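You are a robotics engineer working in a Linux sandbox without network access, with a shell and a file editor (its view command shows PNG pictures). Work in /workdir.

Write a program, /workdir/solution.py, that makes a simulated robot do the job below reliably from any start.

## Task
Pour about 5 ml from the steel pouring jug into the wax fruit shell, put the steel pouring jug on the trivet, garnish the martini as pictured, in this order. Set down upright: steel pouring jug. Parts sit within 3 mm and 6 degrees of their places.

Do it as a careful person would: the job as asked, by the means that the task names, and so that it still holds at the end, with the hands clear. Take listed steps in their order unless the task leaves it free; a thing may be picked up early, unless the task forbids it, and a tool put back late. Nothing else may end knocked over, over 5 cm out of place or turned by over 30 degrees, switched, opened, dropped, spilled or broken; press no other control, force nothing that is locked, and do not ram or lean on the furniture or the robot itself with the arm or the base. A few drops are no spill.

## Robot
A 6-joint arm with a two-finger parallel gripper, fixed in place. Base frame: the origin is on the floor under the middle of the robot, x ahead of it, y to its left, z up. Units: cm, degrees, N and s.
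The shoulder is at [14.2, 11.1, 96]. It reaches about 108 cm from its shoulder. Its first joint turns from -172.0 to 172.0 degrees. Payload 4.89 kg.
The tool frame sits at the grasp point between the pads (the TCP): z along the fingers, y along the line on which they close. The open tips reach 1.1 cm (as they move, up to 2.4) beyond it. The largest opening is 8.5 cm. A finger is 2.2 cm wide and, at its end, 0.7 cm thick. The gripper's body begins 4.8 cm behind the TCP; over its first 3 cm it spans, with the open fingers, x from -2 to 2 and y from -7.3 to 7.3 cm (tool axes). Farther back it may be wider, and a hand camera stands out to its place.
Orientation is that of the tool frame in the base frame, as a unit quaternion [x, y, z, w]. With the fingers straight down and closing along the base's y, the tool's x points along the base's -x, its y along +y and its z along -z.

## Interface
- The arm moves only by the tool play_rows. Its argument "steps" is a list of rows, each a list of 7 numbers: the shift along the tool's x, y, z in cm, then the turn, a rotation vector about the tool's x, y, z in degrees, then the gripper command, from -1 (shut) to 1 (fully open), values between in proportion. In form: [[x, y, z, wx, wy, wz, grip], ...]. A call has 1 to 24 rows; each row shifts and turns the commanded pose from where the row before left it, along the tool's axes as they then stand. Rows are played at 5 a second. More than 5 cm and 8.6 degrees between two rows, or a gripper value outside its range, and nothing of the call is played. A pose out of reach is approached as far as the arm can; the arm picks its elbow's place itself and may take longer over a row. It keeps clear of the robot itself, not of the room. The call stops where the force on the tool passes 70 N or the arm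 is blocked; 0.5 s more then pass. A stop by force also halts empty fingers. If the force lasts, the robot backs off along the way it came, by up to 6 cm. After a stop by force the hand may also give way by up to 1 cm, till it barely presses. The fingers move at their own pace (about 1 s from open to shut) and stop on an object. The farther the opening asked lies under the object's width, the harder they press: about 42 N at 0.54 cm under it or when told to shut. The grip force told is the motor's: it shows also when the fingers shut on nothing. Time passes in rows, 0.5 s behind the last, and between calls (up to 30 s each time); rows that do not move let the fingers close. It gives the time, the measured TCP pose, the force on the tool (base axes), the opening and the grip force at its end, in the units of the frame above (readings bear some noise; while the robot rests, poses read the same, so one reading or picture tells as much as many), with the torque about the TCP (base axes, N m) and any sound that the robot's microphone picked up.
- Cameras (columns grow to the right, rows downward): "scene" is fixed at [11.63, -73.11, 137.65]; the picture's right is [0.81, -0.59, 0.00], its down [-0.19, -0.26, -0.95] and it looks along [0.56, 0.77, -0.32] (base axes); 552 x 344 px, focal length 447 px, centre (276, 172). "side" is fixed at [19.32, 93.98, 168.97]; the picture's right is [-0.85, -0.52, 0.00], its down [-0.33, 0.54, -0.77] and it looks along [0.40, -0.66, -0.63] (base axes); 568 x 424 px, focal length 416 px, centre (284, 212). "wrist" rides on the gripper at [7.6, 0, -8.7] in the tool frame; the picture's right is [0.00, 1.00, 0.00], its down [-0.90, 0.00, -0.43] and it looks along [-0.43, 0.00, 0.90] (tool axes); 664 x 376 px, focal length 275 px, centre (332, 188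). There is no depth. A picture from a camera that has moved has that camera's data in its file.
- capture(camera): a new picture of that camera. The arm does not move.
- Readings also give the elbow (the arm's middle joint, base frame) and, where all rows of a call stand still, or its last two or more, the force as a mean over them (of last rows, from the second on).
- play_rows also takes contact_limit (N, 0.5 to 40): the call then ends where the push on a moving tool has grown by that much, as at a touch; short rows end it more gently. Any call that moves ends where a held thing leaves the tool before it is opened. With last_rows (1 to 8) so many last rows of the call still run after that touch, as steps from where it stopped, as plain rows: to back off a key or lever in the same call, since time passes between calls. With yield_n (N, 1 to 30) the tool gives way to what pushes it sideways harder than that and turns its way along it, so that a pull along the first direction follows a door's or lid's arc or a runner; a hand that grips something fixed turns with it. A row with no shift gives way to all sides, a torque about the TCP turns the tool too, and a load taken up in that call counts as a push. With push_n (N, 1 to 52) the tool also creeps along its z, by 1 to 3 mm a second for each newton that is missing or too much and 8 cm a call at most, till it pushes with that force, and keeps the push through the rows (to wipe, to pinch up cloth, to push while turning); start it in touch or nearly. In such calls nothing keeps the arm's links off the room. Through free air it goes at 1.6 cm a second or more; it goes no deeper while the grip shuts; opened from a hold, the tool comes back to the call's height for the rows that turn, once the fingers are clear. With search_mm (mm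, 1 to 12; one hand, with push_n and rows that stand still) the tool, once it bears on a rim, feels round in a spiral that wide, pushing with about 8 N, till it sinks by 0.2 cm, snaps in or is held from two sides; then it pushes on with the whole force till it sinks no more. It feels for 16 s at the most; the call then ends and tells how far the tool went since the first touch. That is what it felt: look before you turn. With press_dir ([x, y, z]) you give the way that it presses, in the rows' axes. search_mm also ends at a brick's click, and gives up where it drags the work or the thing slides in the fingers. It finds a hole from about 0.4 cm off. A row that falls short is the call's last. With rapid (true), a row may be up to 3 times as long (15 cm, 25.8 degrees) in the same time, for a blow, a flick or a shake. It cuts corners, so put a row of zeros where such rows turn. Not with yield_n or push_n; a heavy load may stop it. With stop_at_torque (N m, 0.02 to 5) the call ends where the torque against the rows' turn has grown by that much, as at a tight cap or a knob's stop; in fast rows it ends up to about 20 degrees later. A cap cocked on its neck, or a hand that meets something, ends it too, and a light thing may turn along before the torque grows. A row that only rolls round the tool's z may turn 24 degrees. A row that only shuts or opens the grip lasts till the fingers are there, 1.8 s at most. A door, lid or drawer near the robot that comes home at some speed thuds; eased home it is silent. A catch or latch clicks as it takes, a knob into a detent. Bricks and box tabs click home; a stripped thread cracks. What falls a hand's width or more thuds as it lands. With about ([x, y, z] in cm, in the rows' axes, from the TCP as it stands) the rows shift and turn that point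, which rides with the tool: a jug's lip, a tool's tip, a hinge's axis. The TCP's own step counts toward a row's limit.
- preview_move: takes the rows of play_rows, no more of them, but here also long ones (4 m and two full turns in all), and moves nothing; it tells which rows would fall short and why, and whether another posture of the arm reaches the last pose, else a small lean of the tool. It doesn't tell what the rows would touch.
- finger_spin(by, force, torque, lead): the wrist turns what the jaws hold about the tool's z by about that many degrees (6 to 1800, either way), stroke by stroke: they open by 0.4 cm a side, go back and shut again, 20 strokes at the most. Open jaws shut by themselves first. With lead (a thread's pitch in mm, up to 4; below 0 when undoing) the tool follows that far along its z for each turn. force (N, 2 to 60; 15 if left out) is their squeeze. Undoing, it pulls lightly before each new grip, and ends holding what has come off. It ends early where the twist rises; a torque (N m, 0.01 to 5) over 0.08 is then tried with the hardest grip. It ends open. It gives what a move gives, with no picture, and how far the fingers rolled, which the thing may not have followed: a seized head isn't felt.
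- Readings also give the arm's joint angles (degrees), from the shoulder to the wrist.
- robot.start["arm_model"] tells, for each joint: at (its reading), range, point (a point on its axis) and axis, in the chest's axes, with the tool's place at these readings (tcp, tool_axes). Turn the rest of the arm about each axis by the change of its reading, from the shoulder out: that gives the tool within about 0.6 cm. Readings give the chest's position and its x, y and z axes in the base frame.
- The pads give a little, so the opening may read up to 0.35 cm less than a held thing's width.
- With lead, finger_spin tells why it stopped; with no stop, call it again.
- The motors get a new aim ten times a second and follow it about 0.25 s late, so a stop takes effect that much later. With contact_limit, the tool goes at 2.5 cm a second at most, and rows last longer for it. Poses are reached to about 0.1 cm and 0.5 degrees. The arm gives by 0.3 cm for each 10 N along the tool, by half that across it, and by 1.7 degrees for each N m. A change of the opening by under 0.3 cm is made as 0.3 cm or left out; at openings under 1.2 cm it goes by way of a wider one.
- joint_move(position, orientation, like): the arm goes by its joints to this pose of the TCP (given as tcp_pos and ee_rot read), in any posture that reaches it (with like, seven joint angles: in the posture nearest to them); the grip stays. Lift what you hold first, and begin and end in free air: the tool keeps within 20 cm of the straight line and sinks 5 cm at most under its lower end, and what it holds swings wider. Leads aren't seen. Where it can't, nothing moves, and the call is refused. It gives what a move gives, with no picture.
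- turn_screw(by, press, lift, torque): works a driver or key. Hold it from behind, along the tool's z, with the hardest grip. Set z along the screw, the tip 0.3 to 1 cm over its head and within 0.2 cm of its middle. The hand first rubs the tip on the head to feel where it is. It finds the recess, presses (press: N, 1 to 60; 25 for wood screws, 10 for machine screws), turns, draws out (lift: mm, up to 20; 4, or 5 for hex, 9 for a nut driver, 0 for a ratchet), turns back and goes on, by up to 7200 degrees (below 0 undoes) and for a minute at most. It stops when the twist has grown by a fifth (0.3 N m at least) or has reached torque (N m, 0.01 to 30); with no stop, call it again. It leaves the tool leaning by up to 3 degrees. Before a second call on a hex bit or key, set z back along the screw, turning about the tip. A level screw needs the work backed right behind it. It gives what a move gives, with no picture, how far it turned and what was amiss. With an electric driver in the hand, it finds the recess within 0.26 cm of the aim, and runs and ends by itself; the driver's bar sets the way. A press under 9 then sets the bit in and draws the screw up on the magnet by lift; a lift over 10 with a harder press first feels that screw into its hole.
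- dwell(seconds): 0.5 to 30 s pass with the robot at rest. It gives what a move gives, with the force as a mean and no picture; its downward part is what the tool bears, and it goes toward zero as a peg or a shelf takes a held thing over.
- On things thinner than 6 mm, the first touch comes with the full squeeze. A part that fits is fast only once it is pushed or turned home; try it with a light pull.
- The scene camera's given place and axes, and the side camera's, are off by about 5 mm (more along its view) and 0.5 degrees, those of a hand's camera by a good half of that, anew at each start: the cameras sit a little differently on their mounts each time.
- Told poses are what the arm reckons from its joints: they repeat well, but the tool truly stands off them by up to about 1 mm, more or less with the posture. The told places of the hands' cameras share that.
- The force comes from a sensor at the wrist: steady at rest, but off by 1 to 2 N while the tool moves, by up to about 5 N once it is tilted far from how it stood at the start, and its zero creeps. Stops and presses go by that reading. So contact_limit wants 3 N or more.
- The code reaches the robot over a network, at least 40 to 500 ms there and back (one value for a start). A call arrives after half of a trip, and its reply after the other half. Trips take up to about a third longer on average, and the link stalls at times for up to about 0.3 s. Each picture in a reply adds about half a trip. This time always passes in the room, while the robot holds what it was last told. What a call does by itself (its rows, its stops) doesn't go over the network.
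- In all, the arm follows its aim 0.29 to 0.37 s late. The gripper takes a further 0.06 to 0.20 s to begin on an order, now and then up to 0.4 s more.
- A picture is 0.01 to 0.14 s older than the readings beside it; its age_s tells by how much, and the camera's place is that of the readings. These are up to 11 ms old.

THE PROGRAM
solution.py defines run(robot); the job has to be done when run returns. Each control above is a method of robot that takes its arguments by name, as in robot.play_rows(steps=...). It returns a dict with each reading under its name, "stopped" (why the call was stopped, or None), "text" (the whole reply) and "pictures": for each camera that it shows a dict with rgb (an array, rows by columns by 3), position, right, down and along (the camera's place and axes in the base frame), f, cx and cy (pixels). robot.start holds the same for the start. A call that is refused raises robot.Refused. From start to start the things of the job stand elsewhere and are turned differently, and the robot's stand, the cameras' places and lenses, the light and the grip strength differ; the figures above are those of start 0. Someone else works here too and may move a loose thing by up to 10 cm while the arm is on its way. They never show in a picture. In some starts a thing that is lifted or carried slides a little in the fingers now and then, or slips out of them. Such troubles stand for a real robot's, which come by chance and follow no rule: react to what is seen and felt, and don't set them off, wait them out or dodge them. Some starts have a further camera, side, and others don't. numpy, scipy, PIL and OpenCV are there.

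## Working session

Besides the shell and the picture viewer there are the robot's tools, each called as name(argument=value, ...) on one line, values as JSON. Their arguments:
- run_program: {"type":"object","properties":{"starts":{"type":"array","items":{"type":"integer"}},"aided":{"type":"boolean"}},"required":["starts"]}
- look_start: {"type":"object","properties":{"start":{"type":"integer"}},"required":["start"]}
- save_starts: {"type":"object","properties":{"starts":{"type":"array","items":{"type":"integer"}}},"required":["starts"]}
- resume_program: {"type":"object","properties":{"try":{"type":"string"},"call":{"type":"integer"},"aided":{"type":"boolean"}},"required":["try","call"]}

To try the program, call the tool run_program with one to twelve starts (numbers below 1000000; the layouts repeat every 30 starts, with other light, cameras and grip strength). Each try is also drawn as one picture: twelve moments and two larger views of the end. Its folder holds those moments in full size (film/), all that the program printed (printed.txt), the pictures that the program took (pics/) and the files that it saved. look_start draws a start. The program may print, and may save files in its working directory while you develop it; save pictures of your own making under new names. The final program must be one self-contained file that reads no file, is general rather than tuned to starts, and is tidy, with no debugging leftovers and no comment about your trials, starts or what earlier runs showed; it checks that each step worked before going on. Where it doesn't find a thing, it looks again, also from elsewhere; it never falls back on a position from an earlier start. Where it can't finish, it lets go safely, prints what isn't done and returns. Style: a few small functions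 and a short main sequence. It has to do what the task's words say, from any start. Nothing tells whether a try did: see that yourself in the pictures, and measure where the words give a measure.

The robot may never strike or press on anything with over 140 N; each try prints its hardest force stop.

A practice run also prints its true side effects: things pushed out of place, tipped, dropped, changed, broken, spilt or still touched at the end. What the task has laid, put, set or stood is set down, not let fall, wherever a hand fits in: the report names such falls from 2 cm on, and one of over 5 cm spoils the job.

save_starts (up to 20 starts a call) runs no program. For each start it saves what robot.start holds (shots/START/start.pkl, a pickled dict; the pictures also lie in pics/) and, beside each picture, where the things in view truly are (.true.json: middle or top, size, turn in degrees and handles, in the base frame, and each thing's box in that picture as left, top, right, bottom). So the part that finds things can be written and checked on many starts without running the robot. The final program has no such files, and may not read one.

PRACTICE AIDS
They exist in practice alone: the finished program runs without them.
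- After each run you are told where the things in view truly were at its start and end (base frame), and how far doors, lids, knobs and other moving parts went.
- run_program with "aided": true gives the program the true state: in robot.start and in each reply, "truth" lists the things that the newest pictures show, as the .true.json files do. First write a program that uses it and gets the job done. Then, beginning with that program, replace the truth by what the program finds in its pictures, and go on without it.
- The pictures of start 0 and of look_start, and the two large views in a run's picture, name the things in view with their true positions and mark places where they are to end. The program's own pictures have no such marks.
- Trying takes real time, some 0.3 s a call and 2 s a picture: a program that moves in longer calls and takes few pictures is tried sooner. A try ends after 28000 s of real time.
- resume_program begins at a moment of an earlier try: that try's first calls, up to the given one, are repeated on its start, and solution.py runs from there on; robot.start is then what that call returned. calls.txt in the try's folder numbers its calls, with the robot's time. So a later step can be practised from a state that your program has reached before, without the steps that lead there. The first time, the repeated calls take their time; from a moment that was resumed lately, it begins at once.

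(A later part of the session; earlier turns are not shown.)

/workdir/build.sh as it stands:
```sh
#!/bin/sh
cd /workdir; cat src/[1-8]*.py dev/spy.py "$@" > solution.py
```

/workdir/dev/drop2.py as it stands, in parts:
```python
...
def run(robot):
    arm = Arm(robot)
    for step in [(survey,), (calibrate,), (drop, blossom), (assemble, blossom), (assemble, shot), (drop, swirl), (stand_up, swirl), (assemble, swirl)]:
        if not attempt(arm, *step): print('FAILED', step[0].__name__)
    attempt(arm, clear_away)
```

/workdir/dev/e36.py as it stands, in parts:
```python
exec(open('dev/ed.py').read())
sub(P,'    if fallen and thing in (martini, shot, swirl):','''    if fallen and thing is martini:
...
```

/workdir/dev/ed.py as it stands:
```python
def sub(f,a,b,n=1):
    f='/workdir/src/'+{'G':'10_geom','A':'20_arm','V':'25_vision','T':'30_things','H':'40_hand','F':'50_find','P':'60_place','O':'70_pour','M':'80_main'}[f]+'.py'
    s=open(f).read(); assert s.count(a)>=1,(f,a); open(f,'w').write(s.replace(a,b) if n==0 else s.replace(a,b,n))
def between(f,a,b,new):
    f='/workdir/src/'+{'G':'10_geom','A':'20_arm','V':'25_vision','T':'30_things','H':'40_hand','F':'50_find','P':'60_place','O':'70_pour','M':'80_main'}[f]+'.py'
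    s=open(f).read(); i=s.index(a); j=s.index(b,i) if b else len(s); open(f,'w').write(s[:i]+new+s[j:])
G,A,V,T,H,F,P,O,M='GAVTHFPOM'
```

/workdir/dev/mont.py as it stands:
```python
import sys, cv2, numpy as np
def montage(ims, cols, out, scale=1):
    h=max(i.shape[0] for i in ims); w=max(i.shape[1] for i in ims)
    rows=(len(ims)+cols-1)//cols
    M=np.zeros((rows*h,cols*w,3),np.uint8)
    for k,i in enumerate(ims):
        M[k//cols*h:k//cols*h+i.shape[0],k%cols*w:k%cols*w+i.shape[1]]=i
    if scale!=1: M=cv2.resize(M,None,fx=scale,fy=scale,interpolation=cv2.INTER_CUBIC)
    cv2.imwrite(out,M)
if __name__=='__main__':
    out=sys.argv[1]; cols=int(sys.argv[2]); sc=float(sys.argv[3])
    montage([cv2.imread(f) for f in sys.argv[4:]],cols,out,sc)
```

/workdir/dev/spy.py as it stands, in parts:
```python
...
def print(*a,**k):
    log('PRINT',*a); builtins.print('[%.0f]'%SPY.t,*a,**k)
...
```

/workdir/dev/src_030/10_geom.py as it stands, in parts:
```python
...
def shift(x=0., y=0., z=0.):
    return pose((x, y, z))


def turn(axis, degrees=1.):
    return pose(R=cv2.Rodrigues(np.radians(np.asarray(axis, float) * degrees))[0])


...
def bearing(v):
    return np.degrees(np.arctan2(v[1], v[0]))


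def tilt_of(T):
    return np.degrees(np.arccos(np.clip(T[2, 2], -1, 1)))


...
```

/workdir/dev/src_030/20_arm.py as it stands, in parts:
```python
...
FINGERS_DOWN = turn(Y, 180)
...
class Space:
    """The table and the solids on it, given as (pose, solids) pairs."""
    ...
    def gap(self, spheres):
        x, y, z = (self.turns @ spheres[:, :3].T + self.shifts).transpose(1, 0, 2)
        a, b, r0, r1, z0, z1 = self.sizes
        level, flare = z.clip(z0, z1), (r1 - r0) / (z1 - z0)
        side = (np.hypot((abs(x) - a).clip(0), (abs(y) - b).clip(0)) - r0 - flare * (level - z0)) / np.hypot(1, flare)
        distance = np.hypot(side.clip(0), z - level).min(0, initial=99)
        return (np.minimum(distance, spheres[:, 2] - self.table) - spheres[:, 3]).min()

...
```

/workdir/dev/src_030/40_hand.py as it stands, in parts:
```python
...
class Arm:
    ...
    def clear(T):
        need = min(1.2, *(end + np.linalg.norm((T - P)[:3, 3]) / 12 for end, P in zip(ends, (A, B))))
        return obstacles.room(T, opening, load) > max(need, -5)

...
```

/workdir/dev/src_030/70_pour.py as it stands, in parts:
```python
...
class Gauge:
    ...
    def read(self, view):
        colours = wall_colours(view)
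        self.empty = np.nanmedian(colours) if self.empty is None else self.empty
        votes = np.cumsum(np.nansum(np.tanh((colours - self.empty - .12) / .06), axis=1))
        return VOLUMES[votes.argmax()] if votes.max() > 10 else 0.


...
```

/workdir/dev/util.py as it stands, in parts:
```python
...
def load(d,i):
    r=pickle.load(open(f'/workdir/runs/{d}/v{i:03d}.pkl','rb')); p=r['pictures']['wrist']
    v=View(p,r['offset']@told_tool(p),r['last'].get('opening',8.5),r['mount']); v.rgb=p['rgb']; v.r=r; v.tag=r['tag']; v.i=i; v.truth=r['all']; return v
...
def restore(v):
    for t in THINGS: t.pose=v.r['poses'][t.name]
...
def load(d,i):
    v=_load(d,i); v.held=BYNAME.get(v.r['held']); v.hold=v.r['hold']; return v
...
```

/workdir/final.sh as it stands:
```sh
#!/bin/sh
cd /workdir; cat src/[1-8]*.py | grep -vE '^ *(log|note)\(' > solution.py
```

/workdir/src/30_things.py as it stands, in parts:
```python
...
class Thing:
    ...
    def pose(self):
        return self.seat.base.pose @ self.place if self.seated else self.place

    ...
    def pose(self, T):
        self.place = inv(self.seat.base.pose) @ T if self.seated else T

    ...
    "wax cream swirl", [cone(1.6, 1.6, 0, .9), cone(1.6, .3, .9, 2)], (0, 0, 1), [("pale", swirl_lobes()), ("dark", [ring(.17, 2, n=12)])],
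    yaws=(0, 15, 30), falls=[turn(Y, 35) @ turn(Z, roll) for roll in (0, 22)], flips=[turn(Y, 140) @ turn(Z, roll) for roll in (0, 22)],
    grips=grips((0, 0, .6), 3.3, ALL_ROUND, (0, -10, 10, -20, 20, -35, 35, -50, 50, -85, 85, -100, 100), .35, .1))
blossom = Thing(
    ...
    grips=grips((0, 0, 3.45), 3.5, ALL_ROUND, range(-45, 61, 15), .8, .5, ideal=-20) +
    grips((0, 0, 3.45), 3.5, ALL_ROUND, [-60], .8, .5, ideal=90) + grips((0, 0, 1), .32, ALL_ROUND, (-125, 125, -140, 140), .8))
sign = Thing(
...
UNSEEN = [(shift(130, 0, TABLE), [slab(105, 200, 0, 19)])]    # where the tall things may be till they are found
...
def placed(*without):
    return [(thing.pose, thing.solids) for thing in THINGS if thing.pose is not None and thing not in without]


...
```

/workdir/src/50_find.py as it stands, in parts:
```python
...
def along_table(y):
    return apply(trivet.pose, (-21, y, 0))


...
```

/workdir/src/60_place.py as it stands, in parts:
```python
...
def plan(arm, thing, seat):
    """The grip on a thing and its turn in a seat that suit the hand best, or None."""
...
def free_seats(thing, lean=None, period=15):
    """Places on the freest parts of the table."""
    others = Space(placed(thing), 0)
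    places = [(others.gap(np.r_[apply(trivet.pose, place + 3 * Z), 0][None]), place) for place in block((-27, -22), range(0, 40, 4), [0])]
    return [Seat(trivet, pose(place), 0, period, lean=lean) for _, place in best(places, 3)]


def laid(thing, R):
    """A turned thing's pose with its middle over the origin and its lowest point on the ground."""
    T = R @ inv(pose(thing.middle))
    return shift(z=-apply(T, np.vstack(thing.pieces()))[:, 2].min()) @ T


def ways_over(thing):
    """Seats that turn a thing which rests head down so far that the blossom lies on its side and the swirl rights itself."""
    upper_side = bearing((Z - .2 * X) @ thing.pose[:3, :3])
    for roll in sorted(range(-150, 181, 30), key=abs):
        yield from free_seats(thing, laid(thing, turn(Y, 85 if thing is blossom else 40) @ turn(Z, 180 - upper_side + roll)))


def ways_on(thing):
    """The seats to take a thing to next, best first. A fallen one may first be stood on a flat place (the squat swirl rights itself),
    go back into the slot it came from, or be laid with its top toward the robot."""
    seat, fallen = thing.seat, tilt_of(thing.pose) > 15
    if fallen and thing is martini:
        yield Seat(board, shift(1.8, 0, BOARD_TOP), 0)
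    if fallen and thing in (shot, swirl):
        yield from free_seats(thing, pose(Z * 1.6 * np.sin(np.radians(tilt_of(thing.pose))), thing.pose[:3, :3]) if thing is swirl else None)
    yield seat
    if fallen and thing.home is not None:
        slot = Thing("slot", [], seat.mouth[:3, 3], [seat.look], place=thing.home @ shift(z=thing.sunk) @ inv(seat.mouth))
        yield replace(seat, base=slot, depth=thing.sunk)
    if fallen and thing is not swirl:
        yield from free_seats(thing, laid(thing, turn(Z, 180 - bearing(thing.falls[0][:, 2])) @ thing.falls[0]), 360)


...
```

```bash
cd /workdir; for k in 1 2 3 6 9 27; do echo "== $k"; awk '/DROP/{p=1} p' runs/031_start$k/log.txt | grep -E "DROP|inspect wax|plan wax|gripped wax|lifted|lowered wax|seated wax|PRINT|STOP|sweep" | grep -v "plan.* inf" | cut -c1-150; done
```

```text
== 1
 177 v32 c85 DROP wax jasmine blossom [52.13 17.58 94.78] 115.05
 189 v35 c94 inspect wax jasmine blossom 0.77 [ 0.57 -0.16  4.  ] 179.87
 189 v35 c94 plan wax jasmine blossom 3.87 [   0.34   -1.25   -0.09 -108.05   82.91   56.25] [ 0.32 15.  ]
 205 v38 c103 gripped wax jasmine blossom [ 0.02  0.    0.01  0.3   0.25 -0.03] 0.36 22.50 [-2.5  0.8  0.1]
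 207 v38 c104 lifted 0.36 22.50 [-1.8  0.7 -0.4]
 232 v42 c117 lowered wax jasmine blossom [0. 0.] left -0.13 [0.04 0.07] [-1.5 -0.6  0.8]
 241 v45 c125 inspect wax jasmine blossom 0.51 [-0.09 -0.47 -1.2 ] 63.88
 241 v45 c125 plan wax jasmine blossom 1.23 [  1.01   0.27  -4.5    5.89 -44.74  14.22] [  3.5 300. ]
 257 v47 c132 gripped wax jasmine blossom [-0.03  0.01  0.02 -0.01 -0.11 -0.29] 3.49 15.70 [-0.5 -0.1  1. ]
 259 v47 c133 lifted 3.49 15.70 [-0.3  0.  -0.1]
 286 v52 c149 lowered wax jasmine blossom [0. 0.] left 0.04 [-0.01  0.01] [-0.5 -0.3 -0.2]
 295 v55 c157 inspect wax jasmine blossom 0.72 [ 0.06 -0.07 -0.05] 3.39
 295 v55 c157 seated wax jasmine blossom [-0.18 -0.14 -0.01] 3.39 -0.87
 295 v55 c157 plan wax jasmine blossom 0.25 [  0.1   -0.37  -4.88  -9.81 -12.79 -74.55] [  3.5 180. ]
 312 v58 c166 gripped wax jasmine blossom [-0.    0.01 -0.    0.14  0.16  0.14] 3.44 17.70 [-1.  -0.5  0.2]
 314 v58 c167 lifted 3.44 17.70 [-0.8 -0.8 -0.6]
 334 v63 c181 lowered wax jasmine blossom [0. 0.] left -0.02 [0.03 0.06] [-0.4 -0.3  0.5]
 342 v66 c189 inspect wax jasmine blossom 0.55 [ 0.21 -0.23  0.02] 3.75
 342 v66 c189 seated wax jasmine blossom [-0.12  0.11 -0.01] 3.75 -0.76
 365 v72 c205 lifted 4.24 15.90 [-0.6 -0.1 -1.2]
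 409 v82 c235 inspect wax cream swirl 0.81 [-0.06 -0.02  0.  ] 0.00
 409 v82 c235 plan wax cream swirl 0.23 [-0.    0.   -2.55  0.    0.   15.  ] [3.3 0. ]
 420 v84 c242 gripped wax cream swirl [ 0.02  0.06 -0.01 -0.24  0.09 -0.29] 3.15 18.00 [-0.8 -0.8  0.2]
 421 v84 c243 lifted 3.15 17.90 [-1.1 -0.6 -0.5]
 432 v85 c247 DROP wax cream swirl [51.95 18.08 94.62] 73.25
 442 v88 c256 inspect wax cream swirl 0.74 [ 1.79 -0.88  1.82] 146.32
 442 v88 c256 PRINT no way to get hold of the wax cream swirl
 459 v91 c262 inspect wax cream swirl 0.70 [0.01 0.03 0.06] 145.42
 459 v91 c262 plan wax cream swirl 5.34 [  1.08   1.88  -0.22  99.84  57.64 -83.77] [ 3.3 30. ]
 474 v94 c271 gripped wax cream swirl [-0.05  0.   -0.09  0.17 -0.17 -0.47] 3.15 17.90 [-2.7  0.1  3.8]
 476 v94 c272 lifted 3.15 17.70 [-1.7  0.5 -0.4]
 496 v97 c283 lowered wax cream swirl [0. 0.] left 0.05 [ 0.01 -0.05] [-1.9  0.1  0.4]
 506 v100 c291 inspect wax cream swirl 0.62 [-0.39 -0.27 -1.08] 0.00
 506 v100 c291 plan wax cream swirl 0.31 [ -0.     0.    -2.55   0.     0.   105.  ] [3.3 0. ]
 518 v103 c300 gripped wax cream swirl [ 0.01  0.    0.   -0.03 -0.16 -0.06] 3.15 15.70 [-1.  -0.4  0.3]
 520 v103 c301 lifted 3.15 15.60 [-0.8 -0.5 -0.7]
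 542 v107 c314 lowered wax cream swirl [0. 0.] left 0.02 [0.07 0.01] [-1.  -0.2  1.1]
 550 v110 c322 inspect wax cream swirl 0.67 [ 0.02  0.02 -0.02] 0.00
 550 v110 c322 seated wax cream swirl [ 0.09  0.02 -0.  ] 0.15 -0.16
== 2
 162 v32 c85 DROP wax jasmine blossom [63.46 -8.21 94.3 ] 114.67
 172 v35 c94 inspect wax jasmine blossom 0.09 [ 1.64  1.05 -0.  ] 0.42
 180 v38 c100 sweep wax jasmine blossom [ 0.7  65.1  -7.22 90.92]
 194 v41 c106 inspect wax jasmine blossom 0.65 [0.13 0.02 0.12] 179.30
 194 v41 c106 plan wax jasmine blossom 3.76 [   1.12   -0.65   -0.09 -143.49   38.45   74.7 ] [ 0.32 60.  ]
 208 v43 c113 gripped wax jasmine blossom [-0.05 -0.02 -0.05  0.16 -0.03 -0.23] 0.41 38.30 [-0.4  1.9  1.1]
 210 v43 c114 lifted 0.41 38.50 [-0.6  1.7  0.7]
 231 v47 c127 lowered wax jasmine blossom [0. 0.] left 0.07 [-0.06  0.01] [-1.7  1.5  2.2]
 240 v50 c135 inspect wax jasmine blossom 0.52 [-0.43  0.1  -1.29] 64.76
 240 v50 c135 plan wax jasmine blossom 2.69 [  1.05   0.    -4.5    0.   -45.     0.  ] [  3.5 240. ]
 256 v52 c142 gripped wax jasmine blossom [-0.02  0.02 -0.02 -0.1   0.15 -0.21] 3.60 39.90 [ 1.2 -0.8  1.2]
 258 v52 c143 lifted 3.60 40.00 [ 1.2 -1.4  0.6]
 282 v57 c159 lowered wax jasmine blossom [0. 0.] left 0.08 [ 0.03 -0.04] [0.3 0.8 2.1]
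 291 v60 c167 inspect wax jasmine blossom 0.61 [-0.22 -0.03 -0.08] 3.09
 291 v60 c167 seated wax jasmine blossom [-0.06 -0.13 -0.  ] 3.09 -0.05
 291 v60 c167 plan wax jasmine blossom 0.34 [  0.27  -0.27  -4.88  -5.89 -14.22 -44.74] [  3.5 120. ]
 308 v63 c176 gripped wax jasmine blossom [-0.06  0.03 -0.05  0.15  0.03 -0.23] 3.43 25.40 [-0.9  0.2  3.5]
 310 v63 c177 lifted 3.43 26.10 [-0.4 -0.5 -0.2]
 329 v68 c191 lowered wax jasmine blossom [0. 0.] left 0.01 [0.02 0.05] [0.3 0.9 1.7]
 336 v71 c199 inspect wax jasmine blossom 0.56 [ 0.03  0.02 -0.01] 2.14
 336 v71 c199 seated wax jasmine blossom [-0.1   0.17 -0.  ] 2.14 -0.97
 360 v77 c215 lifted 4.25 37.30 [-0.2  0.1  0.7]
 406 v87 c245 inspect wax cream swirl 0.82 [ 0.05 -0.01  0.  ] 0.00
== 3
 180 v32 c84 DROP wax jasmine blossom [ 63.92 -15.08  94.72] 104.54
 191 v35 c93 inspect wax jasmine blossom 0.70 [ 0.48 -2.12  3.95] 179.89
 191 v35 c93 plan wax jasmine blossom 3.69 [   0.34   -1.25   -0.09  -79.52 -103.63  -41.39] [  0.32 285.  ]
 208 v38 c102 gripped wax jasmine blossom [ 0.07  0.   -0.04 -0.24 -0.07  0.33] 0.36 24.20 [0.  1.3 2. ]
 210 v38 c103 lifted 0.36 23.70 [0.  0.9 0.8]
 226 v41 c112 lowered wax jasmine blossom [0. 0.] left 0.05 [ 0.03 -0.04] [-0.6 -0.2  2.3]
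 236 v44 c120 inspect wax jasmine blossom 0.44 [ 0.45  0.26 -1.43] 63.27
 236 v44 c120 plan wax jasmine blossom 0.80 [  0.37   0.1   -4.88   1.96 -14.91  14.91] [  3.5 120. ]
 251 v47 c129 gripped wax jasmine blossom [ 0.02  0.02  0.06 -0.04 -0.04  0.3 ] 3.44 16.50 [ 0.4  0.1 -0.6]
 253 v47 c130 lifted 3.44 16.20 [ 0.4  0.4 -1.4]
 280 v52 c146 lowered wax jasmine blossom [0. 0.] left -0.04 [-0.02 -0.03] [0.7 0.3 0.9]
 288 v55 c154 inspect wax jasmine blossom 0.69 [-0.07  0.03  0.03] 1.87
 288 v55 c154 seated wax jasmine blossom [-0.09  0.03 -0.  ] 1.87 -0.09
 312 v61 c170 lifted 4.20 16.10 [ 0.  -0.4 -1.8]
 387 v74 c217 inspect wax cream swirl 0.61 [ 0.1  0.1 -0. ] 0.00
 387 v74 c217 plan wax cream swirl 1.48 [  0.19  -0.33  -2.77  -5.24  -9.07 -59.84] [ 3.3 30. ]
 395 v75 c222 gripped wax cream swirl [ 0.05 -0.    0.04 -0.05 -0.19 -0.02] 3.17 17.80 [-0.4  0.  -0.1]
 397 v75 c223 lifted 3.17 18.20 [-0.2 -0.2 -0.4]
 414 v76 c228 DROP wax cream swirl [ 62.45 -14.76  95.07] 85.01
 427 v79 c237 inspect wax cream swirl 0.49 [1.46 0.32 1.82] 142.83
 427 v79 c237 plan wax cream swirl 2.98 [  1.68  -0.97  -0.77 -22.21 -82.9  -24.24] [  3.3 180. ]
 440 v82 c246 gripped wax cream swirl [-0.02 -0.02 -0.02  0.06  0.01  0.03] 3.17 16.30 [0.3 1.5 0.6]
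 442 v82 c247 lifted 3.17 16.10 [0.3 2.1 0.1]
 456 v85 c255 lowered wax cream swirl [0. 0.] left -0.03 [0.01 0.02] [ 0.3 -0.4 -0.2]
 465 v88 c263 inspect wax cream swirl 0.41 [ 0.36 -0.01 -1.  ] 0.00
 465 v88 c263 plan wax cream swirl 0.20 [  -0.     -0.     -2.55   -0.     -0.   -165.  ] [ 3.3 45. ]
 477 v91 c272 gripped wax cream swirl [-0.03  0.01 -0.02  0.14 -0.08 -0.05] 3.17 16.20 [0.  0.1 0.4]
 479 v91 c273 lifted 3.17 16.70 [-1.   0.1  0.1]
 500 v95 c286 lowered wax cream swirl [0. 0.] left -0.02 [-0.01  0.04] [-0.7 -0.3  0.6]
 508 v98 c294 inspect wax cream swirl 0.76 [ 0.01 -0.06  0.02] 0.00
 508 v98 c294 seated wax cream swirl [0. 0. 0.] 0.15 -0.45
== 6
 236 v38 c97 DROP wax jasmine blossom [ 55.8  -23.64  94.5 ] 118.00
 249 v41 c106 inspect wax jasmine blossom 0.71 [-0.57 -0.84  3.99] 179.87
 249 v41 c106 plan wax jasmine blossom 3.64 [ -0.65   1.12  -0.09 121.03 -69.88  63.01] [  0.32 285.  ]
 268 v44 c115 gripped wax jasmine blossom [ 0.02 -0.02  0.03  0.03  0.15  0.18] 0.36 24.80 [0.7 1.1 0.4]
 270 v44 c116 lifted 0.36 24.00 [ 1.8  1.6 -0.2]
 289 v47 c125 lowered wax jasmine blossom [0. 0.] left 0.10 [0.05 0.01] [-0.2 -1.5  0.6]
 300 v50 c133 inspect wax jasmine blossom 0.46 [ 0.21  0.25 -1.51] 63.13
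 300 v50 c133 plan wax jasmine blossom 0.70 [  0.27   0.27  -4.88   5.89 -14.22  44.74] [  3.5 300. ]
 322 v53 c142 gripped wax jasmine blossom [-0.04 -0.03  0.01  0.07 -0.03  0.23] 3.44 16.90 [1.5 1.2 0.9]
 324 v53 c143 lifted 3.44 16.50 [ 1.2  1.6 -0.3]
 358 v58 c160 lowered wax jasmine blossom [0. 0.] left 0.00 [0.04 0.  ] [0.8 0.7 1.6]
 368 v61 c168 inspect wax jasmine blossom 0.60 [-0.2   0.03 -0.  ] 1.88
 368 v61 c168 seated wax jasmine blossom [ 0.17  0.03 -0.  ] 1.88 -0.22
 396 v67 c184 lifted 4.24 17.40 [ 0.3 -0.2 -1.1]
 450 v77 c214 inspect wax cream swirl 0.85 [ 0.07 -0.1   0.02] 29.02
 450 v77 c214 plan wax cream swirl 0.62 [-0.    0.   -2.55  0.    0.    0.  ] [  3.3 240. ]
 468 v80 c223 gripped wax cream swirl [-0.01 -0.05  0.02 -0.02  0.09  0.1 ] 3.21 19.20 [-0.1  0.5  0.6]
 470 v80 c224 lifted 3.21 18.90 [ 0.5  0.4 -0.1]
 491 v83 c234 lowered wax cream swirl [0. 0.] left 0.00 [ 0.02 -0.02] [ 0.  -1.4  0.5]
 502 v86 c242 inspect wax cream swirl 0.76 [ 0.   -0.   -0.77] 0.00
 502 v86 c242 plan wax cream swirl 0.25 [-0.    0.   -2.55  0.    0.    0.  ] [ 3.3 15. ]
 517 v89 c251 gripped wax cream swirl [-0.04  0.03 -0.02 -0.1  -0.13 -0.09] 3.21 16.40 [ 0.  -0.4  2.9]
 519 v89 c252 lifted 3.21 16.50 [ 0.   0.3 -0.5]
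 533 v90 c255 DROP wax cream swirl [ 60.58 -27.48  94.51] 73.20
 548 v93 c264 inspect wax cream swirl 0.63 [-1.15 -2.16  1.86] 144.89
 548 v93 c264 PRINT no way to get hold of the wax cream swirl
 562 v96 c270 inspect wax cream swirl 0.63 [ 0.01  0.   -0.01] 144.39
 562 v96 c270 PRINT no way to get hold of the wax cream swirl
 575 v99 c276 inspect wax cream swirl 0.63 [ 0.01 -0.01 -0.01] 144.80
 575 v99 c276 PRINT no way to get hold of the wax cream swirl
 575 v99 c276 PRINT FAILED assemble
== 9
 188 v32 c85 DROP wax jasmine blossom [ 50.32 -33.1   94.66] 120.00
 199 v35 c94 inspect wax jasmine blossom 0.52 [0.17 0.43 3.96] 179.53
 199 v35 c94 plan wax jasmine blossom 3.71 [  -0.34   -1.25   -0.09 -108.05  -82.91  -56.25] [  0.32 195.  ]
 216 v38 c103 gripped wax jasmine blossom [ 0.02  0.03  0.02 -0.21 -0.04 -0.23] 0.40 17.60 [-3.4 -1.3 -0.9]
 218 v38 c104 lifted 0.40 18.00 [-2.8 -1.  -1.9]
 233 v41 c112 lowered wax jasmine blossom [0. 0.] left -0.00 [-0.04 -0.17] [ 1.8 -1.6  2.2]
 242 v44 c120 inspect wax jasmine blossom 0.38 [ 0.12  0.33 -1.3 ] 63.11
 242 v44 c120 plan wax jasmine blossom 0.83 [  0.37   0.1   -4.88   1.96 -14.91  14.91] [  3.5 300. ]
 260 v47 c129 gripped wax jasmine blossom [ 0.02 -0.01  0.01 -0.14  0.1  -0.14] 3.48 21.00 [-3.3 -1.1 -0.8]
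 262 v47 c130 lifted 3.48 20.60 [-3.2 -0.7 -1.4]
 288 v52 c146 lowered wax jasmine blossom [0. 0.] left 0.01 [ 0.03 -0.01] [ 1.  -0.6  1.2]
 296 v55 c154 inspect wax jasmine blossom 0.50 [-0.15  0.06 -0.01] 3.56
 296 v55 c154 seated wax jasmine blossom [ 0.1  -0.2  -0.01] 3.56 -0.40
 296 v55 c154 plan wax jasmine blossom 0.24 [ -0.1    0.37  -4.88  13.73 -10.54 104.32] [ 3.5 60. ]
 310 v58 c163 gripped wax jasmine blossom [-0.03  0.04 -0.01  0.    0.09 -0.28] 3.48 21.20 [ 1.  -0.7  0.2]
 312 v58 c164 lifted 3.48 21.10 [ 0.7 -0.3 -0.9]
 333 v63 c178 lowered wax jasmine blossom [0. 0.] left -0.01 [-0.07 -0.01] [ 1.4 -0.4  1. ]
 341 v66 c186 inspect wax jasmine blossom 0.55 [-0.04  0.18  0.01] 2.02
 341 v66 c186 seated wax jasmine blossom [-0.04  0.06 -0.  ] 2.02 -0.66
 366 v72 c202 lifted 4.20 21.50 [ 0.2 -0.3 -1.5]
 415 v81 c231 inspect wax cream swirl 0.84 [ 0.09 -0.    0.  ] 0.00
 415 v81 c231 plan wax cream swirl 0.20 [-0.    0.   -2.55  0.    0.   30.  ] [  3.3 285. ]
 429 v84 c240 gripped wax cream swirl [ 0.02 -0.01  0.    0.    0.   -0.04] 3.17 21.50 [ 0.4 -0.8 -0.2]
 431 v84 c241 lifted 3.17 20.60 [ 0.2 -0.4 -0.3]
 444 v85 c245 DROP wax cream swirl [ 56.53 -32.54  94.83] 75.29
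 454 v88 c254 inspect wax cream swirl 0.16 [ 0.3  -2.09  0.  ] 0.00
 462 v91 c260 sweep wax cream swirl [  0.59  56.9  -34.09  91.12]
 473 v94 c266 inspect wax cream swirl 0.57 [-0.04 -0.03 -0.05] 144.15
 473 v94 c266 PRINT no way to get hold of the wax cream swirl
 483 v97 c272 inspect wax cream swirl 0.55 [ 0.01 -0.02 -0.  ] 144.55
 483 v97 c272 PRINT no way to get hold of the wax cream swirl
 493 v100 c278 inspect wax cream swirl 0.57 [-0.    0.01 -0.01] 144.47
 493 v100 c278 PRINT no way to get hold of the wax cream swirl
 493 v100 c278 PRINT FAILED assemble
== 27
 247 v37 c95 DROP wax jasmine blossom [ 61.84 -21.88  94.69] 117.20
 259 v40 c104 inspect wax jasmine blossom 0.21 [ 1.3  -0.05  5.18] 175.96
 271 v43 c110 sweep wax jasmine blossom [  0.73  63.42 -22.38  90.98]
 289 v46 c116 inspect wax jasmine blossom 0.74 [ 0.03 -0.13  0.01] 179.64
 289 v46 c116 plan wax jasmine blossom 3.72 [   1.25   -0.34   -0.09 -152.5    20.08   79.38] [ 0.32 75.  ]
 307 v49 c125 gripped wax jasmine blossom [-0.   -0.03  0.01 -0.13  0.28 -0.07] 0.40 30.50 [0.1 3.2 1. ]
 309 v49 c126 lifted 0.40 30.60 [0.4 2.6 0.5]
 331 v53 c137 lowered wax jasmine blossom [0. 0.] left -0.02 [0.03 0.08] [1.1 1.1 2.2]
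 341 v56 c145 inspect wax jasmine blossom 0.48 [ 0.62 -0.26 -1.3 ] 63.85
 341 v56 c145 plan wax jasmine blossom 1.00 [  0.52   0.52  -4.73  11.78 -28.43  43.95] [ 3.5 60. ]
 359 v58 c152 gripped wax jasmine blossom [ 0.    0.01 -0.03  0.14 -0.19  0.02] 3.46 20.90 [-0.6  0.1 -1. ]
 361 v58 c153 lifted 3.46 20.50 [-0.3  0.4 -1.6]
 387 v62 c167 lowered wax jasmine blossom [0. 0.] left 0.02 [-0.03 -0.  ] [1.8 0.4 2.6]
 396 v65 c175 inspect wax jasmine blossom 0.62 [ 0.13  0.07 -0.02] 1.23
 396 v65 c175 seated wax jasmine blossom [-0.01 -0.05 -0.  ] 1.23 -0.75
 423 v71 c191 lifted 4.19 20.80 [ 0.2  0.7 -1.1]
 474 v81 c222 inspect wax cream swirl 0.76 [0.09 0.13 0.  ] 0.00
 474 v81 c222 plan wax cream swirl 0.24 [ -0.    -0.    -2.55  -0.     0.   -45.  ] [3.3 0. ]
 488 v84 c231 gripped wax cream swirl [ 0.   -0.03 -0.03  0.16 -0.    0.07] 3.20 20.20 [0.6 0.7 0.7]
 490 v84 c232 lifted 3.20 20.10 [0.3 0.4 0.2]
 512 v85 c238 DROP wax cream swirl [ 58.14 -20.38  94.62] 73.82
 524 v88 c247 inspect wax cream swirl 0.18 [-0.06 -1.95 -0.  ] 0.00
 533 v91 c253 sweep wax cream swirl [  0.46  58.22 -22.23  91.13] [  0.28  76.35 -32.27  92.8 ]
 548 v94 c259 inspect wax cream swirl 0.63 [ 0.46 -0.51  1.69] 144.95
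 548 v94 c259 plan wax cream swirl 5.18 [  1.53   1.53  -0.22 110.64  45.83 -92.83] [ 3.3 15. ]
 563 v96 c266 gripped wax cream swirl [ 0.01  0.04 -0.   -0.09  0.14  0.03] 3.20 20.20 [-1.7  1.6 -1.1]
 565 v96 c267 lifted 3.20 20.30 [-1.3  1.3 -2.1]
 587 v100 c279 lowered wax cream swirl [0. 0.] left -0.03 [-0.02 -0.03] [0.3 2.6 2.1]
 597 v103 c287 inspect wax cream swirl 0.70 [-0.35 -0.01 -1.  ] 0.00
 597 v103 c287 plan wax cream swirl 0.26 [  -0.     -0.     -2.55   -0.     -0.   -165.  ] [ 3.3 45. ]
 613 v106 c296 gripped wax cream swirl [ 0.01  0.06  0.    0.11 -0.01 -0.24] 3.17 19.60 [0.  0.7 0.5]
 614 v106 c297 lifted 3.17 19.80 [0.  0.3 0.2]
 634 v109 c307 lowered wax cream swirl [0. 0.] left 0.03 [-0.01  0.03] [0.1 0.4 1.2]
 645 v112 c315 inspect wax cream swirl 0.73 [-0.03  0.   -0.03] 0.00
 645 v112 c315 seated wax cream swirl [-0.06  0.03  0.  ] 0.09 -0.41
```

```bash
cd /workdir && python - <<'E'
exec(open('dev/ed.py').read())
sub(T,'flips=[turn(Y, 140) @','flips=[turn(Y, 145) @')
sub(T,'-85, 85, -100, 100)','-85, 85, -100, 100, -125, 125, -145, 145)')
sub(T,'(-125, 125, -140, 140), .8)','(-125, 125, -140, 140, 180), .8)')
between(P,'def ways_over','def ways_on','''def ways_over(thing):
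    """Seats that turn a thing which rests head down so far that the blossom lies on its side and the swirl rights itself.
    Where the hand has no room for that, it is first laid on a free place, its upper side toward the robot."""
    facing = turn(Z, 180 - bearing((Z - .2 * X) @ thing.pose[:3, :3]))
    for roll in sorted(range(-150, 181, 30), key=abs):
        yield from free_seats(thing, laid(thing, turn(Y, 85 if thing is blossom else 40) @ turn(Z, roll) @ facing))
    yield from free_seats(thing, laid(thing, turn(Z, 180) @ thing.flips[0] @ facing), 360)


''')
E
cat > /tmp/pl.py <<'E'
exec(open('/workdir/dev/util.py').read())
class A: aim=shift(55,30,105)@FINGERS_DOWN
def chain(th):
    out=[]
    for _ in range(3):
        for n,seat in enumerate(ways_over(th)):
            c=plan(A,th,seat)
            if c: break
        else: return out+['NONE']
        out.append(n); th.pose=seat.pose(c[2])
        if tilt_of(th.pose)<100: break
    return out
for d,i in ('031_start6',99),('031_start9',100):
    restore(load(d,i)); UNSEEN.clear(); print(d,chain(swirl))
for d,i in ('029_start76',115),('029_start80',122),('029_start64',140),('029_start86',142):
    restore(load(d,i)); UNSEEN.clear(); rng=np.random.default_rng(1)
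    for th in blossom,swirl:
        keep=th.pose; res=[]
        while len(res)<6:
            p=along_table(rng.uniform(50,85))+[rng.uniform(-6,5),0,0]
            if Space(placed(th,garnish_board,board),0).gap(np.r_[p+Z*2,0][None])<2.5: continue
            h=[h for b,h in ((garnish_board,1.4),(board,1.8)) if Space([(b.pose,b.solids)],0).gap(np.r_[p+.5*Z,0][None])<1.5]
            th.pose=pose(p+Z*max(h+[0]))@turn(Z,rng.uniform(0,360))@laid(th,th.flips[0]); res.append(chain(th))
        print(d,th.name,res,flush=True)
        th.pose=keep
E
time OMP_NUM_THREADS=1 timeout 500 python /tmp/pl.py
```

```text
031_start6 [36, 0]
031_start9 [36, 0]
029_start76 wax jasmine blossom [[0], [0], [0], [0], [0], [0]]
029_start76 wax cream swirl [[0], [0], [0], [0], [0], [0]]
029_start80 wax jasmine blossom [[0], [0], [0], [0], [9], [0]]
029_start80 wax cream swirl [[0], [36, 0], [0], [36, 0], [36, 0], [36, 0]]
029_start64 wax jasmine blossom [[3], [0], [0], [12], [9], [0]]
029_start64 wax cream swirl [['NONE'], [36, 0], [0], ['NONE'], [0], [36, 0]]
029_start86 wax jasmine blossom [[0], [0], [0], [0], [0], [0]]
029_start86 wax cream swirl [[36, 0], [36, 0], [0], [36, 0], [36, 0], [0]]
real	5m2.770s
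user	5m2.315s
sys	0m0.125s
```

```bash
cd /workdir && python - <<'E'
exec(open('dev/ed.py').read())
sub(M,'for _ in range(3):','for _ in range(5):')
s=open('dev/drop2.py').read()
s=s.replace('(drop, blossom), (assemble, blossom), (assemble, shot), (drop, swirl), (stand_up, swirl), (assemble, swirl)','(assemble, shot), (drop, swirl), (assemble, swirl)')
open('dev/drop3.py','w').write(s)
E
./build.sh dev/drop3.py && python -c "import solution"
```

```text
(no output)
```

run_program(starts=[6,9,1,36], aided=true)

```text
start 6: the program ran to its end; ended at 573 s after 272 calls; force stops 0; side effects: none; picture: runs/032_start6/film.png
truly, at the start (base frame, cm): steel pouring jug middle [65.5, -14.0, 97.8], turned 92.0 degrees; wax fruit shell middle [61.8, -1.5, 91.1], turned -74.0 degrees; trivet top [81.5, -34.5, 91.8], turned -90.0 degrees; serving board middle [59.2, 16.3, 90.9], turned 147.0 degrees; martini candle middle [67.5, 59.8, 99.9], turned -116.0 degrees; shot glass candle middle [57.2, 39.2, 95.6], turned -159.0 degrees; wax cream swirl middle [47.2, 60.1, 91.7], turned 179.0 degrees; name sign middle [52.3, 43.0, 92.4], turned -90.0 degrees; wax jasmine blossom middle [52.3, 52.0, 92.3], turned -90.0 degrees; wax lime slice middle [53.8, 58.5, 92.4], turned -90.0 degrees; striped wax straw middle [69.3, 41.0, 94.2], turned -90.0 degrees
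truly, at the end (base frame, cm): steel pouring jug middle [65.5, -14.0, 97.8], turned 92.0 degrees; wax fruit shell middle [61.8, -1.5, 91.1], turned -74.0 degrees; trivet top [81.5, -34.5, 91.8], turned -90.0 degrees; serving board middle [59.2, 16.3, 90.9], turned 147.0 degrees; martini candle middle [67.5, 59.8, 99.9], turned -116.0 degrees; shot glass candle middle [52.6, 17.0, 95.3], turned 166.0 degrees; wax cream swirl middle [52.6, 17.0, 97.8], turned -30.0 degrees; name sign middle [52.3, 43.0, 92.4], turned -90.0 degrees; wax jasmine blossom middle [52.3, 52.0, 92.3], turned -90.0 degrees; wax lime slice middle [53.8, 58.5, 92.4], turned -90.0 degrees; striped wax straw middle [69.3, 41.0, 94.2], turned -90.0 degrees
truly, parts that move: kitchen scale tare button slides from 0 (shut) to 2 (open) mm: -0 at the start, -0 to -0 on the way, -0 at the end; hot plate dial turns from 0 (shut) to 240 (open) degrees: 0 at the start, 0 to 0 on the way, 0 at the end

start 9: the program ran to its end; ended at 387 s after 203 calls; force stops 0; side effects: none; picture: runs/032_start9/film.png
truly, at the start (base frame, cm): steel pouring jug middle [57.5, -19.8, 97.8], turned 31.0 degrees; wax fruit shell middle [52.9, -6.1, 91.1], turned -114.0 degrees; trivet top [76.5, -39.5, 91.8], turned -90.0 degrees; serving board middle [50.8, 15.7, 90.9], turned -80.0 degrees; martini candle middle [62.1, 67.4, 94.2], turned -9.0 degrees; shot glass candle middle [62.9, 41.7, 95.6], turned 105.0 degrees; wax cream swirl middle [51.7, 43.3, 92.4], turned -8.0 degrees; name sign middle [46.7, 39.4, 92.4], turned -93.0 degrees; wax jasmine blossom middle [43.7, 52.1, 91.5], turned -114.0 degrees; wax lime slice middle [49.0, 54.8, 92.4], turned -93.0 degrees; striped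 wax straw middle [63.6, 36.6, 94.2], turned -93.0 degrees; garnish board middle [55.5, 45.5, 90.7], turned -93.0 degrees
truly, at the end (base frame, cm): steel pouring jug middle [57.5, -19.8, 97.8], turned 31.0 degrees; wax fruit shell middle [52.9, -6.1, 91.1], turned -114.0 degrees; trivet top [76.5, -39.5, 91.8], turned -90.0 degrees; serving board middle [50.8, 15.7, 90.9], turned -80.0 degrees; martini candle middle [62.1, 67.4, 94.2], turned -9.0 degrees; shot glass candle middle [54.8, 10.4, 95.3], turned 40.0 degrees; wax cream swirl middle [54.8, 10.4, 97.8], turned -135.0 degrees; name sign middle [46.7, 39.4, 92.4], turned -93.0 degrees; wax jasmine blossom middle [43.7, 52.1, 91.5], turned -114.0 degrees; wax lime slice middle [49.0, 54.8, 92.4], turned -93.0 degrees; striped wax straw middle [63.6, 36.6, 94.2], turned -93.0 degrees; garnish board middle [55.5, 45.5, 90.7], turned -93.0 degrees
truly, parts that move: kitchen scale tare button slides from 0 (shut) to 2 (open) mm: -0 at the start, -0 to -0 on the way, -0 at the end; hot plate dial turns from 0 (shut) to 240 (open) degrees: 0 at the start, 0 to 0 on the way, 0 at the end

start 1: the program ran to its end; ended at 433 s after 224 calls; force stops 0; side effects: none; picture: runs/032_start1/film.png
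truly, at the start (base frame, cm): steel pouring jug middle [54.0, -4.1, 97.8], turned 115.0 degrees; wax fruit shell middle [55.5, 13.3, 91.1], turned -104.0 degrees; trivet top [76.5, -19.5, 91.8], turned -90.0 degrees; serving board middle [54.1, 35.6, 90.9], turned 171.0 degrees; martini candle middle [62.7, 70.0, 99.9], turned -4.0 degrees; shot glass candle middle [51.5, 50.9, 95.6], turned -137.0 degrees; wax cream swirl middle [52.9, 59.4, 92.4], turned -110.0 degrees; name sign middle [46.6, 56.3, 92.4], turned -96.0 degrees; wax jasmine blossom middle [47.5, 65.2, 92.3], turned -96.0 degrees; wax lime slice middle [49.7, 71.6, 92.4], turned -96.0 degrees; striped wax straw middle [63.4, 52.6, 94.2], turned -96.0 degrees; waxy teaspoon middle [77.1, 12.5, 90.7], turned -1.0 degrees; trivet middle [76.5, -19.5, 90.9], turned -90.0 degrees
truly, at the end (base frame, cm): steel pouring jug middle [54.0, -4.1, 97.8], turned 115.0 degrees; wax fruit shell middle [55.5, 13.3, 91.1], turned -104.0 degrees; trivet top [76.5, -19.5, 91.8], turned -90.0 degrees; serving board middle [54.1, 35.6, 90.9], turned 171.0 degrees; martini candle middle [62.7, 70.0, 99.9], turned -4.0 degrees; shot glass candle middle [47.7, 33.5, 95.3], turned -161.0 degrees; wax cream swirl middle [47.8, 33.6, 97.8], turned -105.0 degrees; name sign middle [46.6, 56.3, 92.4], turned -96.0 degrees; wax jasmine blossom middle [47.5, 65.2, 92.3], turned -96.0 degrees; wax lime slice middle [49.7, 71.6, 92.4], turned -96.0 degrees; striped wax straw middle [63.4, 52.6, 94.2], turned -96.0 degrees
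truly, parts that move: hot plate dial turns from 0 (shut) to 240 (open) degrees: 0 at the start, 0 to 0 on the way, 0 at the end; kitchen scale tare button slides from 0 (shut) to 2 (open) mm: -0 at the start, -0 to -0 on the way, -0 at the end

start 36: the program ran to its end; ended at 457 s after 257 calls; force stops 0; side effects: none; picture: runs/032_start36/film.png
truly, at the start (base frame, cm): steel pouring jug middle [65.5, -14.0, 97.8], turned 92.0 degrees; wax fruit shell middle [61.8, -1.5, 91.1], turned -74.0 degrees; trivet top [81.5, -34.5, 91.8], turned -90.0 degrees; serving board middle [59.2, 16.3, 90.9], turned 147.0 degrees; martini candle middle [67.5, 59.8, 99.9], turned -116.0 degrees; shot glass candle middle [57.2, 39.2, 95.6], turned -159.0 degrees; wax cream swirl middle [47.2, 60.1, 91.7], turned 179.0 degrees; name sign middle [52.3, 43.0, 92.4], turned -90.0 degrees; wax jasmine blossom middle [52.3, 52.0, 92.3], turned -90.0 degrees; wax lime slice middle [53.8, 58.5, 92.4], turned -90.0 degrees; striped wax straw middle [69.3, 41.0, 94.2], turned -90.0 degrees; trivet middle [81.5, -34.5, 90.9], turned -90.0 degrees
truly, at the end (base frame, cm): steel pouring jug middle [65.5, -14.0, 97.8], turned 92.0 degrees; wax fruit shell middle [61.8, -1.5, 91.1], turned -74.0 degrees; trivet top [81.5, -34.5, 91.8], turned -90.0 degrees; serving board middle [59.2, 16.3, 90.9], turned 147.0 degrees; martini candle middle [67.5, 59.8, 99.9], turned -116.0 degrees; shot glass candle middle [52.5, 17.0, 95.3], turned -179.0 degrees; wax cream swirl middle [52.6, 17.1, 97.8], turned -89.0 degrees; name sign middle [52.3, 43.0, 92.4], turned -90.0 degrees; wax jasmine blossom middle [52.3, 52.0, 92.3], turned -90.0 degrees; wax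 lime slice middle [53.8, 58.5, 92.4], turned -90.0 degrees; striped wax straw middle [69.3, 41.0, 94.2], turned -90.0 degrees
truly, parts that move: kitchen scale tare button slides from 0 (shut) to 2 (open) mm: -0 at the start, -0 to -0 on the way, -0 at the end; hot plate dial turns from 0 (shut) to 240 (open) degrees: 0 at the start, 0 to 0 on the way, 0 at the end
```

```bash
cd /workdir && for k in 6 9 1 36; do echo "== $k"; awk '/DROP/{p=1} p' runs/032_start$k/log.txt | grep -E "inspect wax|seated wax|PRINT|STOP" | awk '{printf "%s/%s ", $4, $NF} END{print ""}'; done; ./final.sh && python -c "import solution; print('ok')" && cp solution.py keep/final_b.py && diff keep/final_a.py solution.py; md5sum solution.py
```

```text
== 6
inspect/0.00 inspect/145.06 inspect/143.92 inspect/0.00 inspect/0.00 seated/0.36 
== 9
inspect/0.00 inspect/146.28 inspect/0.00 inspect/0.00 seated/0.27 
== 1
inspect/0.00 inspect/146.30 inspect/147.30 inspect/0.00 inspect/0.00 seated/-0.50 
== 36
inspect/0.00 inspect/143.43 inspect/144.06 inspect/0.00 inspect/0.00 seated/1.17 
ok
423a424
>     flips: list = ()            # the ways it rests head down
435a437
>     tumbled: bool = False       # whether it may be head down: it has left the fingers, or they have missed it
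558c560,561
<     yaws=(0, 15, 30), falls=[turn(Y, 35) @ turn(Z, roll) for roll in (0, 22)], grips=grips((0, 0, .6), 3.3, ALL_ROUND, (0, -10, 10, -20, 20, -35, 35, -50, 50), .35, .1))
---
>     yaws=(0, 15, 30), falls=[turn(Y, 35) @ turn(Z, roll) for roll in (0, 22)], flips=[turn(Y, 145) @ turn(Z, roll) for roll in (0, 22)],
>     grips=grips((0, 0, .6), 3.3, ALL_ROUND, (0, -10, 10, -20, 20, -35, 35, -50, 50, -85, 85, -100, 100, -125, 125, -145, 145), .35, .1))
563c566,567
<     yaws=range(0, 60, 15), falls=[turn(Y, tilt) @ turn(Z, roll) for tilt in (43, 65) for roll in (0, 30)], slack=(3, 3, 8), sunk=1.1,
---
>     yaws=range(0, 60, 15), falls=[turn(Y, tilt) @ turn(Z, roll) for tilt in (43, 65) for roll in (0, 30)], flips=[turn(Y, 180)],
>     slack=(3, 3, 8), sunk=1.1,
565c569
<     grips((0, 0, 3.45), 3.5, ALL_ROUND, [-60], .8, .5, ideal=90))
---
>     grips((0, 0, 3.45), 3.5, ALL_ROUND, [-60], .8, .5, ideal=90) + grips((0, 0, 1), .32, ALL_ROUND, (-125, 125, -140, 140, 180), .8))
778c782
<     """Upright and fallen: the looks, the turns, the axes along which it may be off and the slack in height, tilt and turn."""
---
>     """Upright, fallen and head down: the looks, the turns, the axes along which it may be off and the slack in height, tilt and turn."""
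780,781c784,786
<     turns = [turn(Z, heading) @ fall for fall in thing.falls for heading in range(0, 360, 15)]
<     return [upright] + [(thing.side_looks or thing.looks, turns, (X, Y, Z), (.4, 6, 6, 8 * (thing not in (martini, shot, straw))))] * bool(turns)
---
>     looks, slack = thing.side_looks or thing.looks, (.4, 6, 6, 8 * (thing not in (martini, shot, straw)))
>     return [upright] + [(looks, [turn(Z, heading) @ fall for fall in falls for heading in ALL_ROUND], (X, Y, Z), slack)
>                         for falls in (thing.falls, thing.flips * thing.tumbled) if falls]
807c812,813
<             found.append((support * (1 if not fallen else .95 if tilt_of(T) > 15 else .7), T))
---
>             afloat = abs(tilt_of(T) - tilt_of(poses[0])) > 20 or abs((rested(thing, T) - T)[2, 3]) > .5
>             found.append((support * (1, .95 if tilt_of(T) > 15 else .7, .6 if afloat else .95)[fallen], T))
1019a1026
>         thing.tumbled = True
1050a1058
>     thing.tumbled |= not thing.sure
1195a1204,1218
> def laid(thing, R):
>     """A turned thing's pose with its middle over the origin and its lowest point on the ground."""
>     T = R @ inv(pose(thing.middle))
>     return shift(z=-apply(T, np.vstack(thing.pieces()))[:, 2].min()) @ T
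> 
> 
> def ways_over(thing):
>     """Seats that turn a thing which rests head down so far that the blossom lies on its side and the swirl rights itself.
>     Where the hand has no room for that, it is first laid on a free place, its upper side toward the robot."""
>     facing = turn(Z, 180 - bearing((Z - .2 * X) @ thing.pose[:3, :3]))
>     for roll in sorted(range(-150, 181, 30), key=abs):
>         yield from free_seats(thing, laid(thing, turn(Y, 85 if thing is blossom else 40) @ turn(Z, roll) @ facing))
>     yield from free_seats(thing, laid(thing, turn(Z, 180) @ thing.flips[0] @ facing), 360)
> 
> 
1209,1210c1232
<         lying = turn(Z, 180 - bearing(thing.falls[0][:, 2])) @ thing.falls[0] @ inv(pose(thing.middle))
<         yield from free_seats(thing, shift(z=-apply(lying, np.vstack(thing.pieces()))[:, 2].min()) @ lying, 360)
---
>         yield from free_seats(thing, laid(thing, turn(Z, 180 - bearing(thing.falls[0][:, 2])) @ thing.falls[0]), 360)
1215c1237
<     for seat in ways_on(thing):
---
>     for seat in ways_over(thing) if thing.flips and tilt_of(thing.pose) > 100 else ways_on(thing):
1360c1382
<     for _ in range(3):
---
>     for _ in range(5):
cdff7b9667ffb53f3770c05e13c24e23  solution.py
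```

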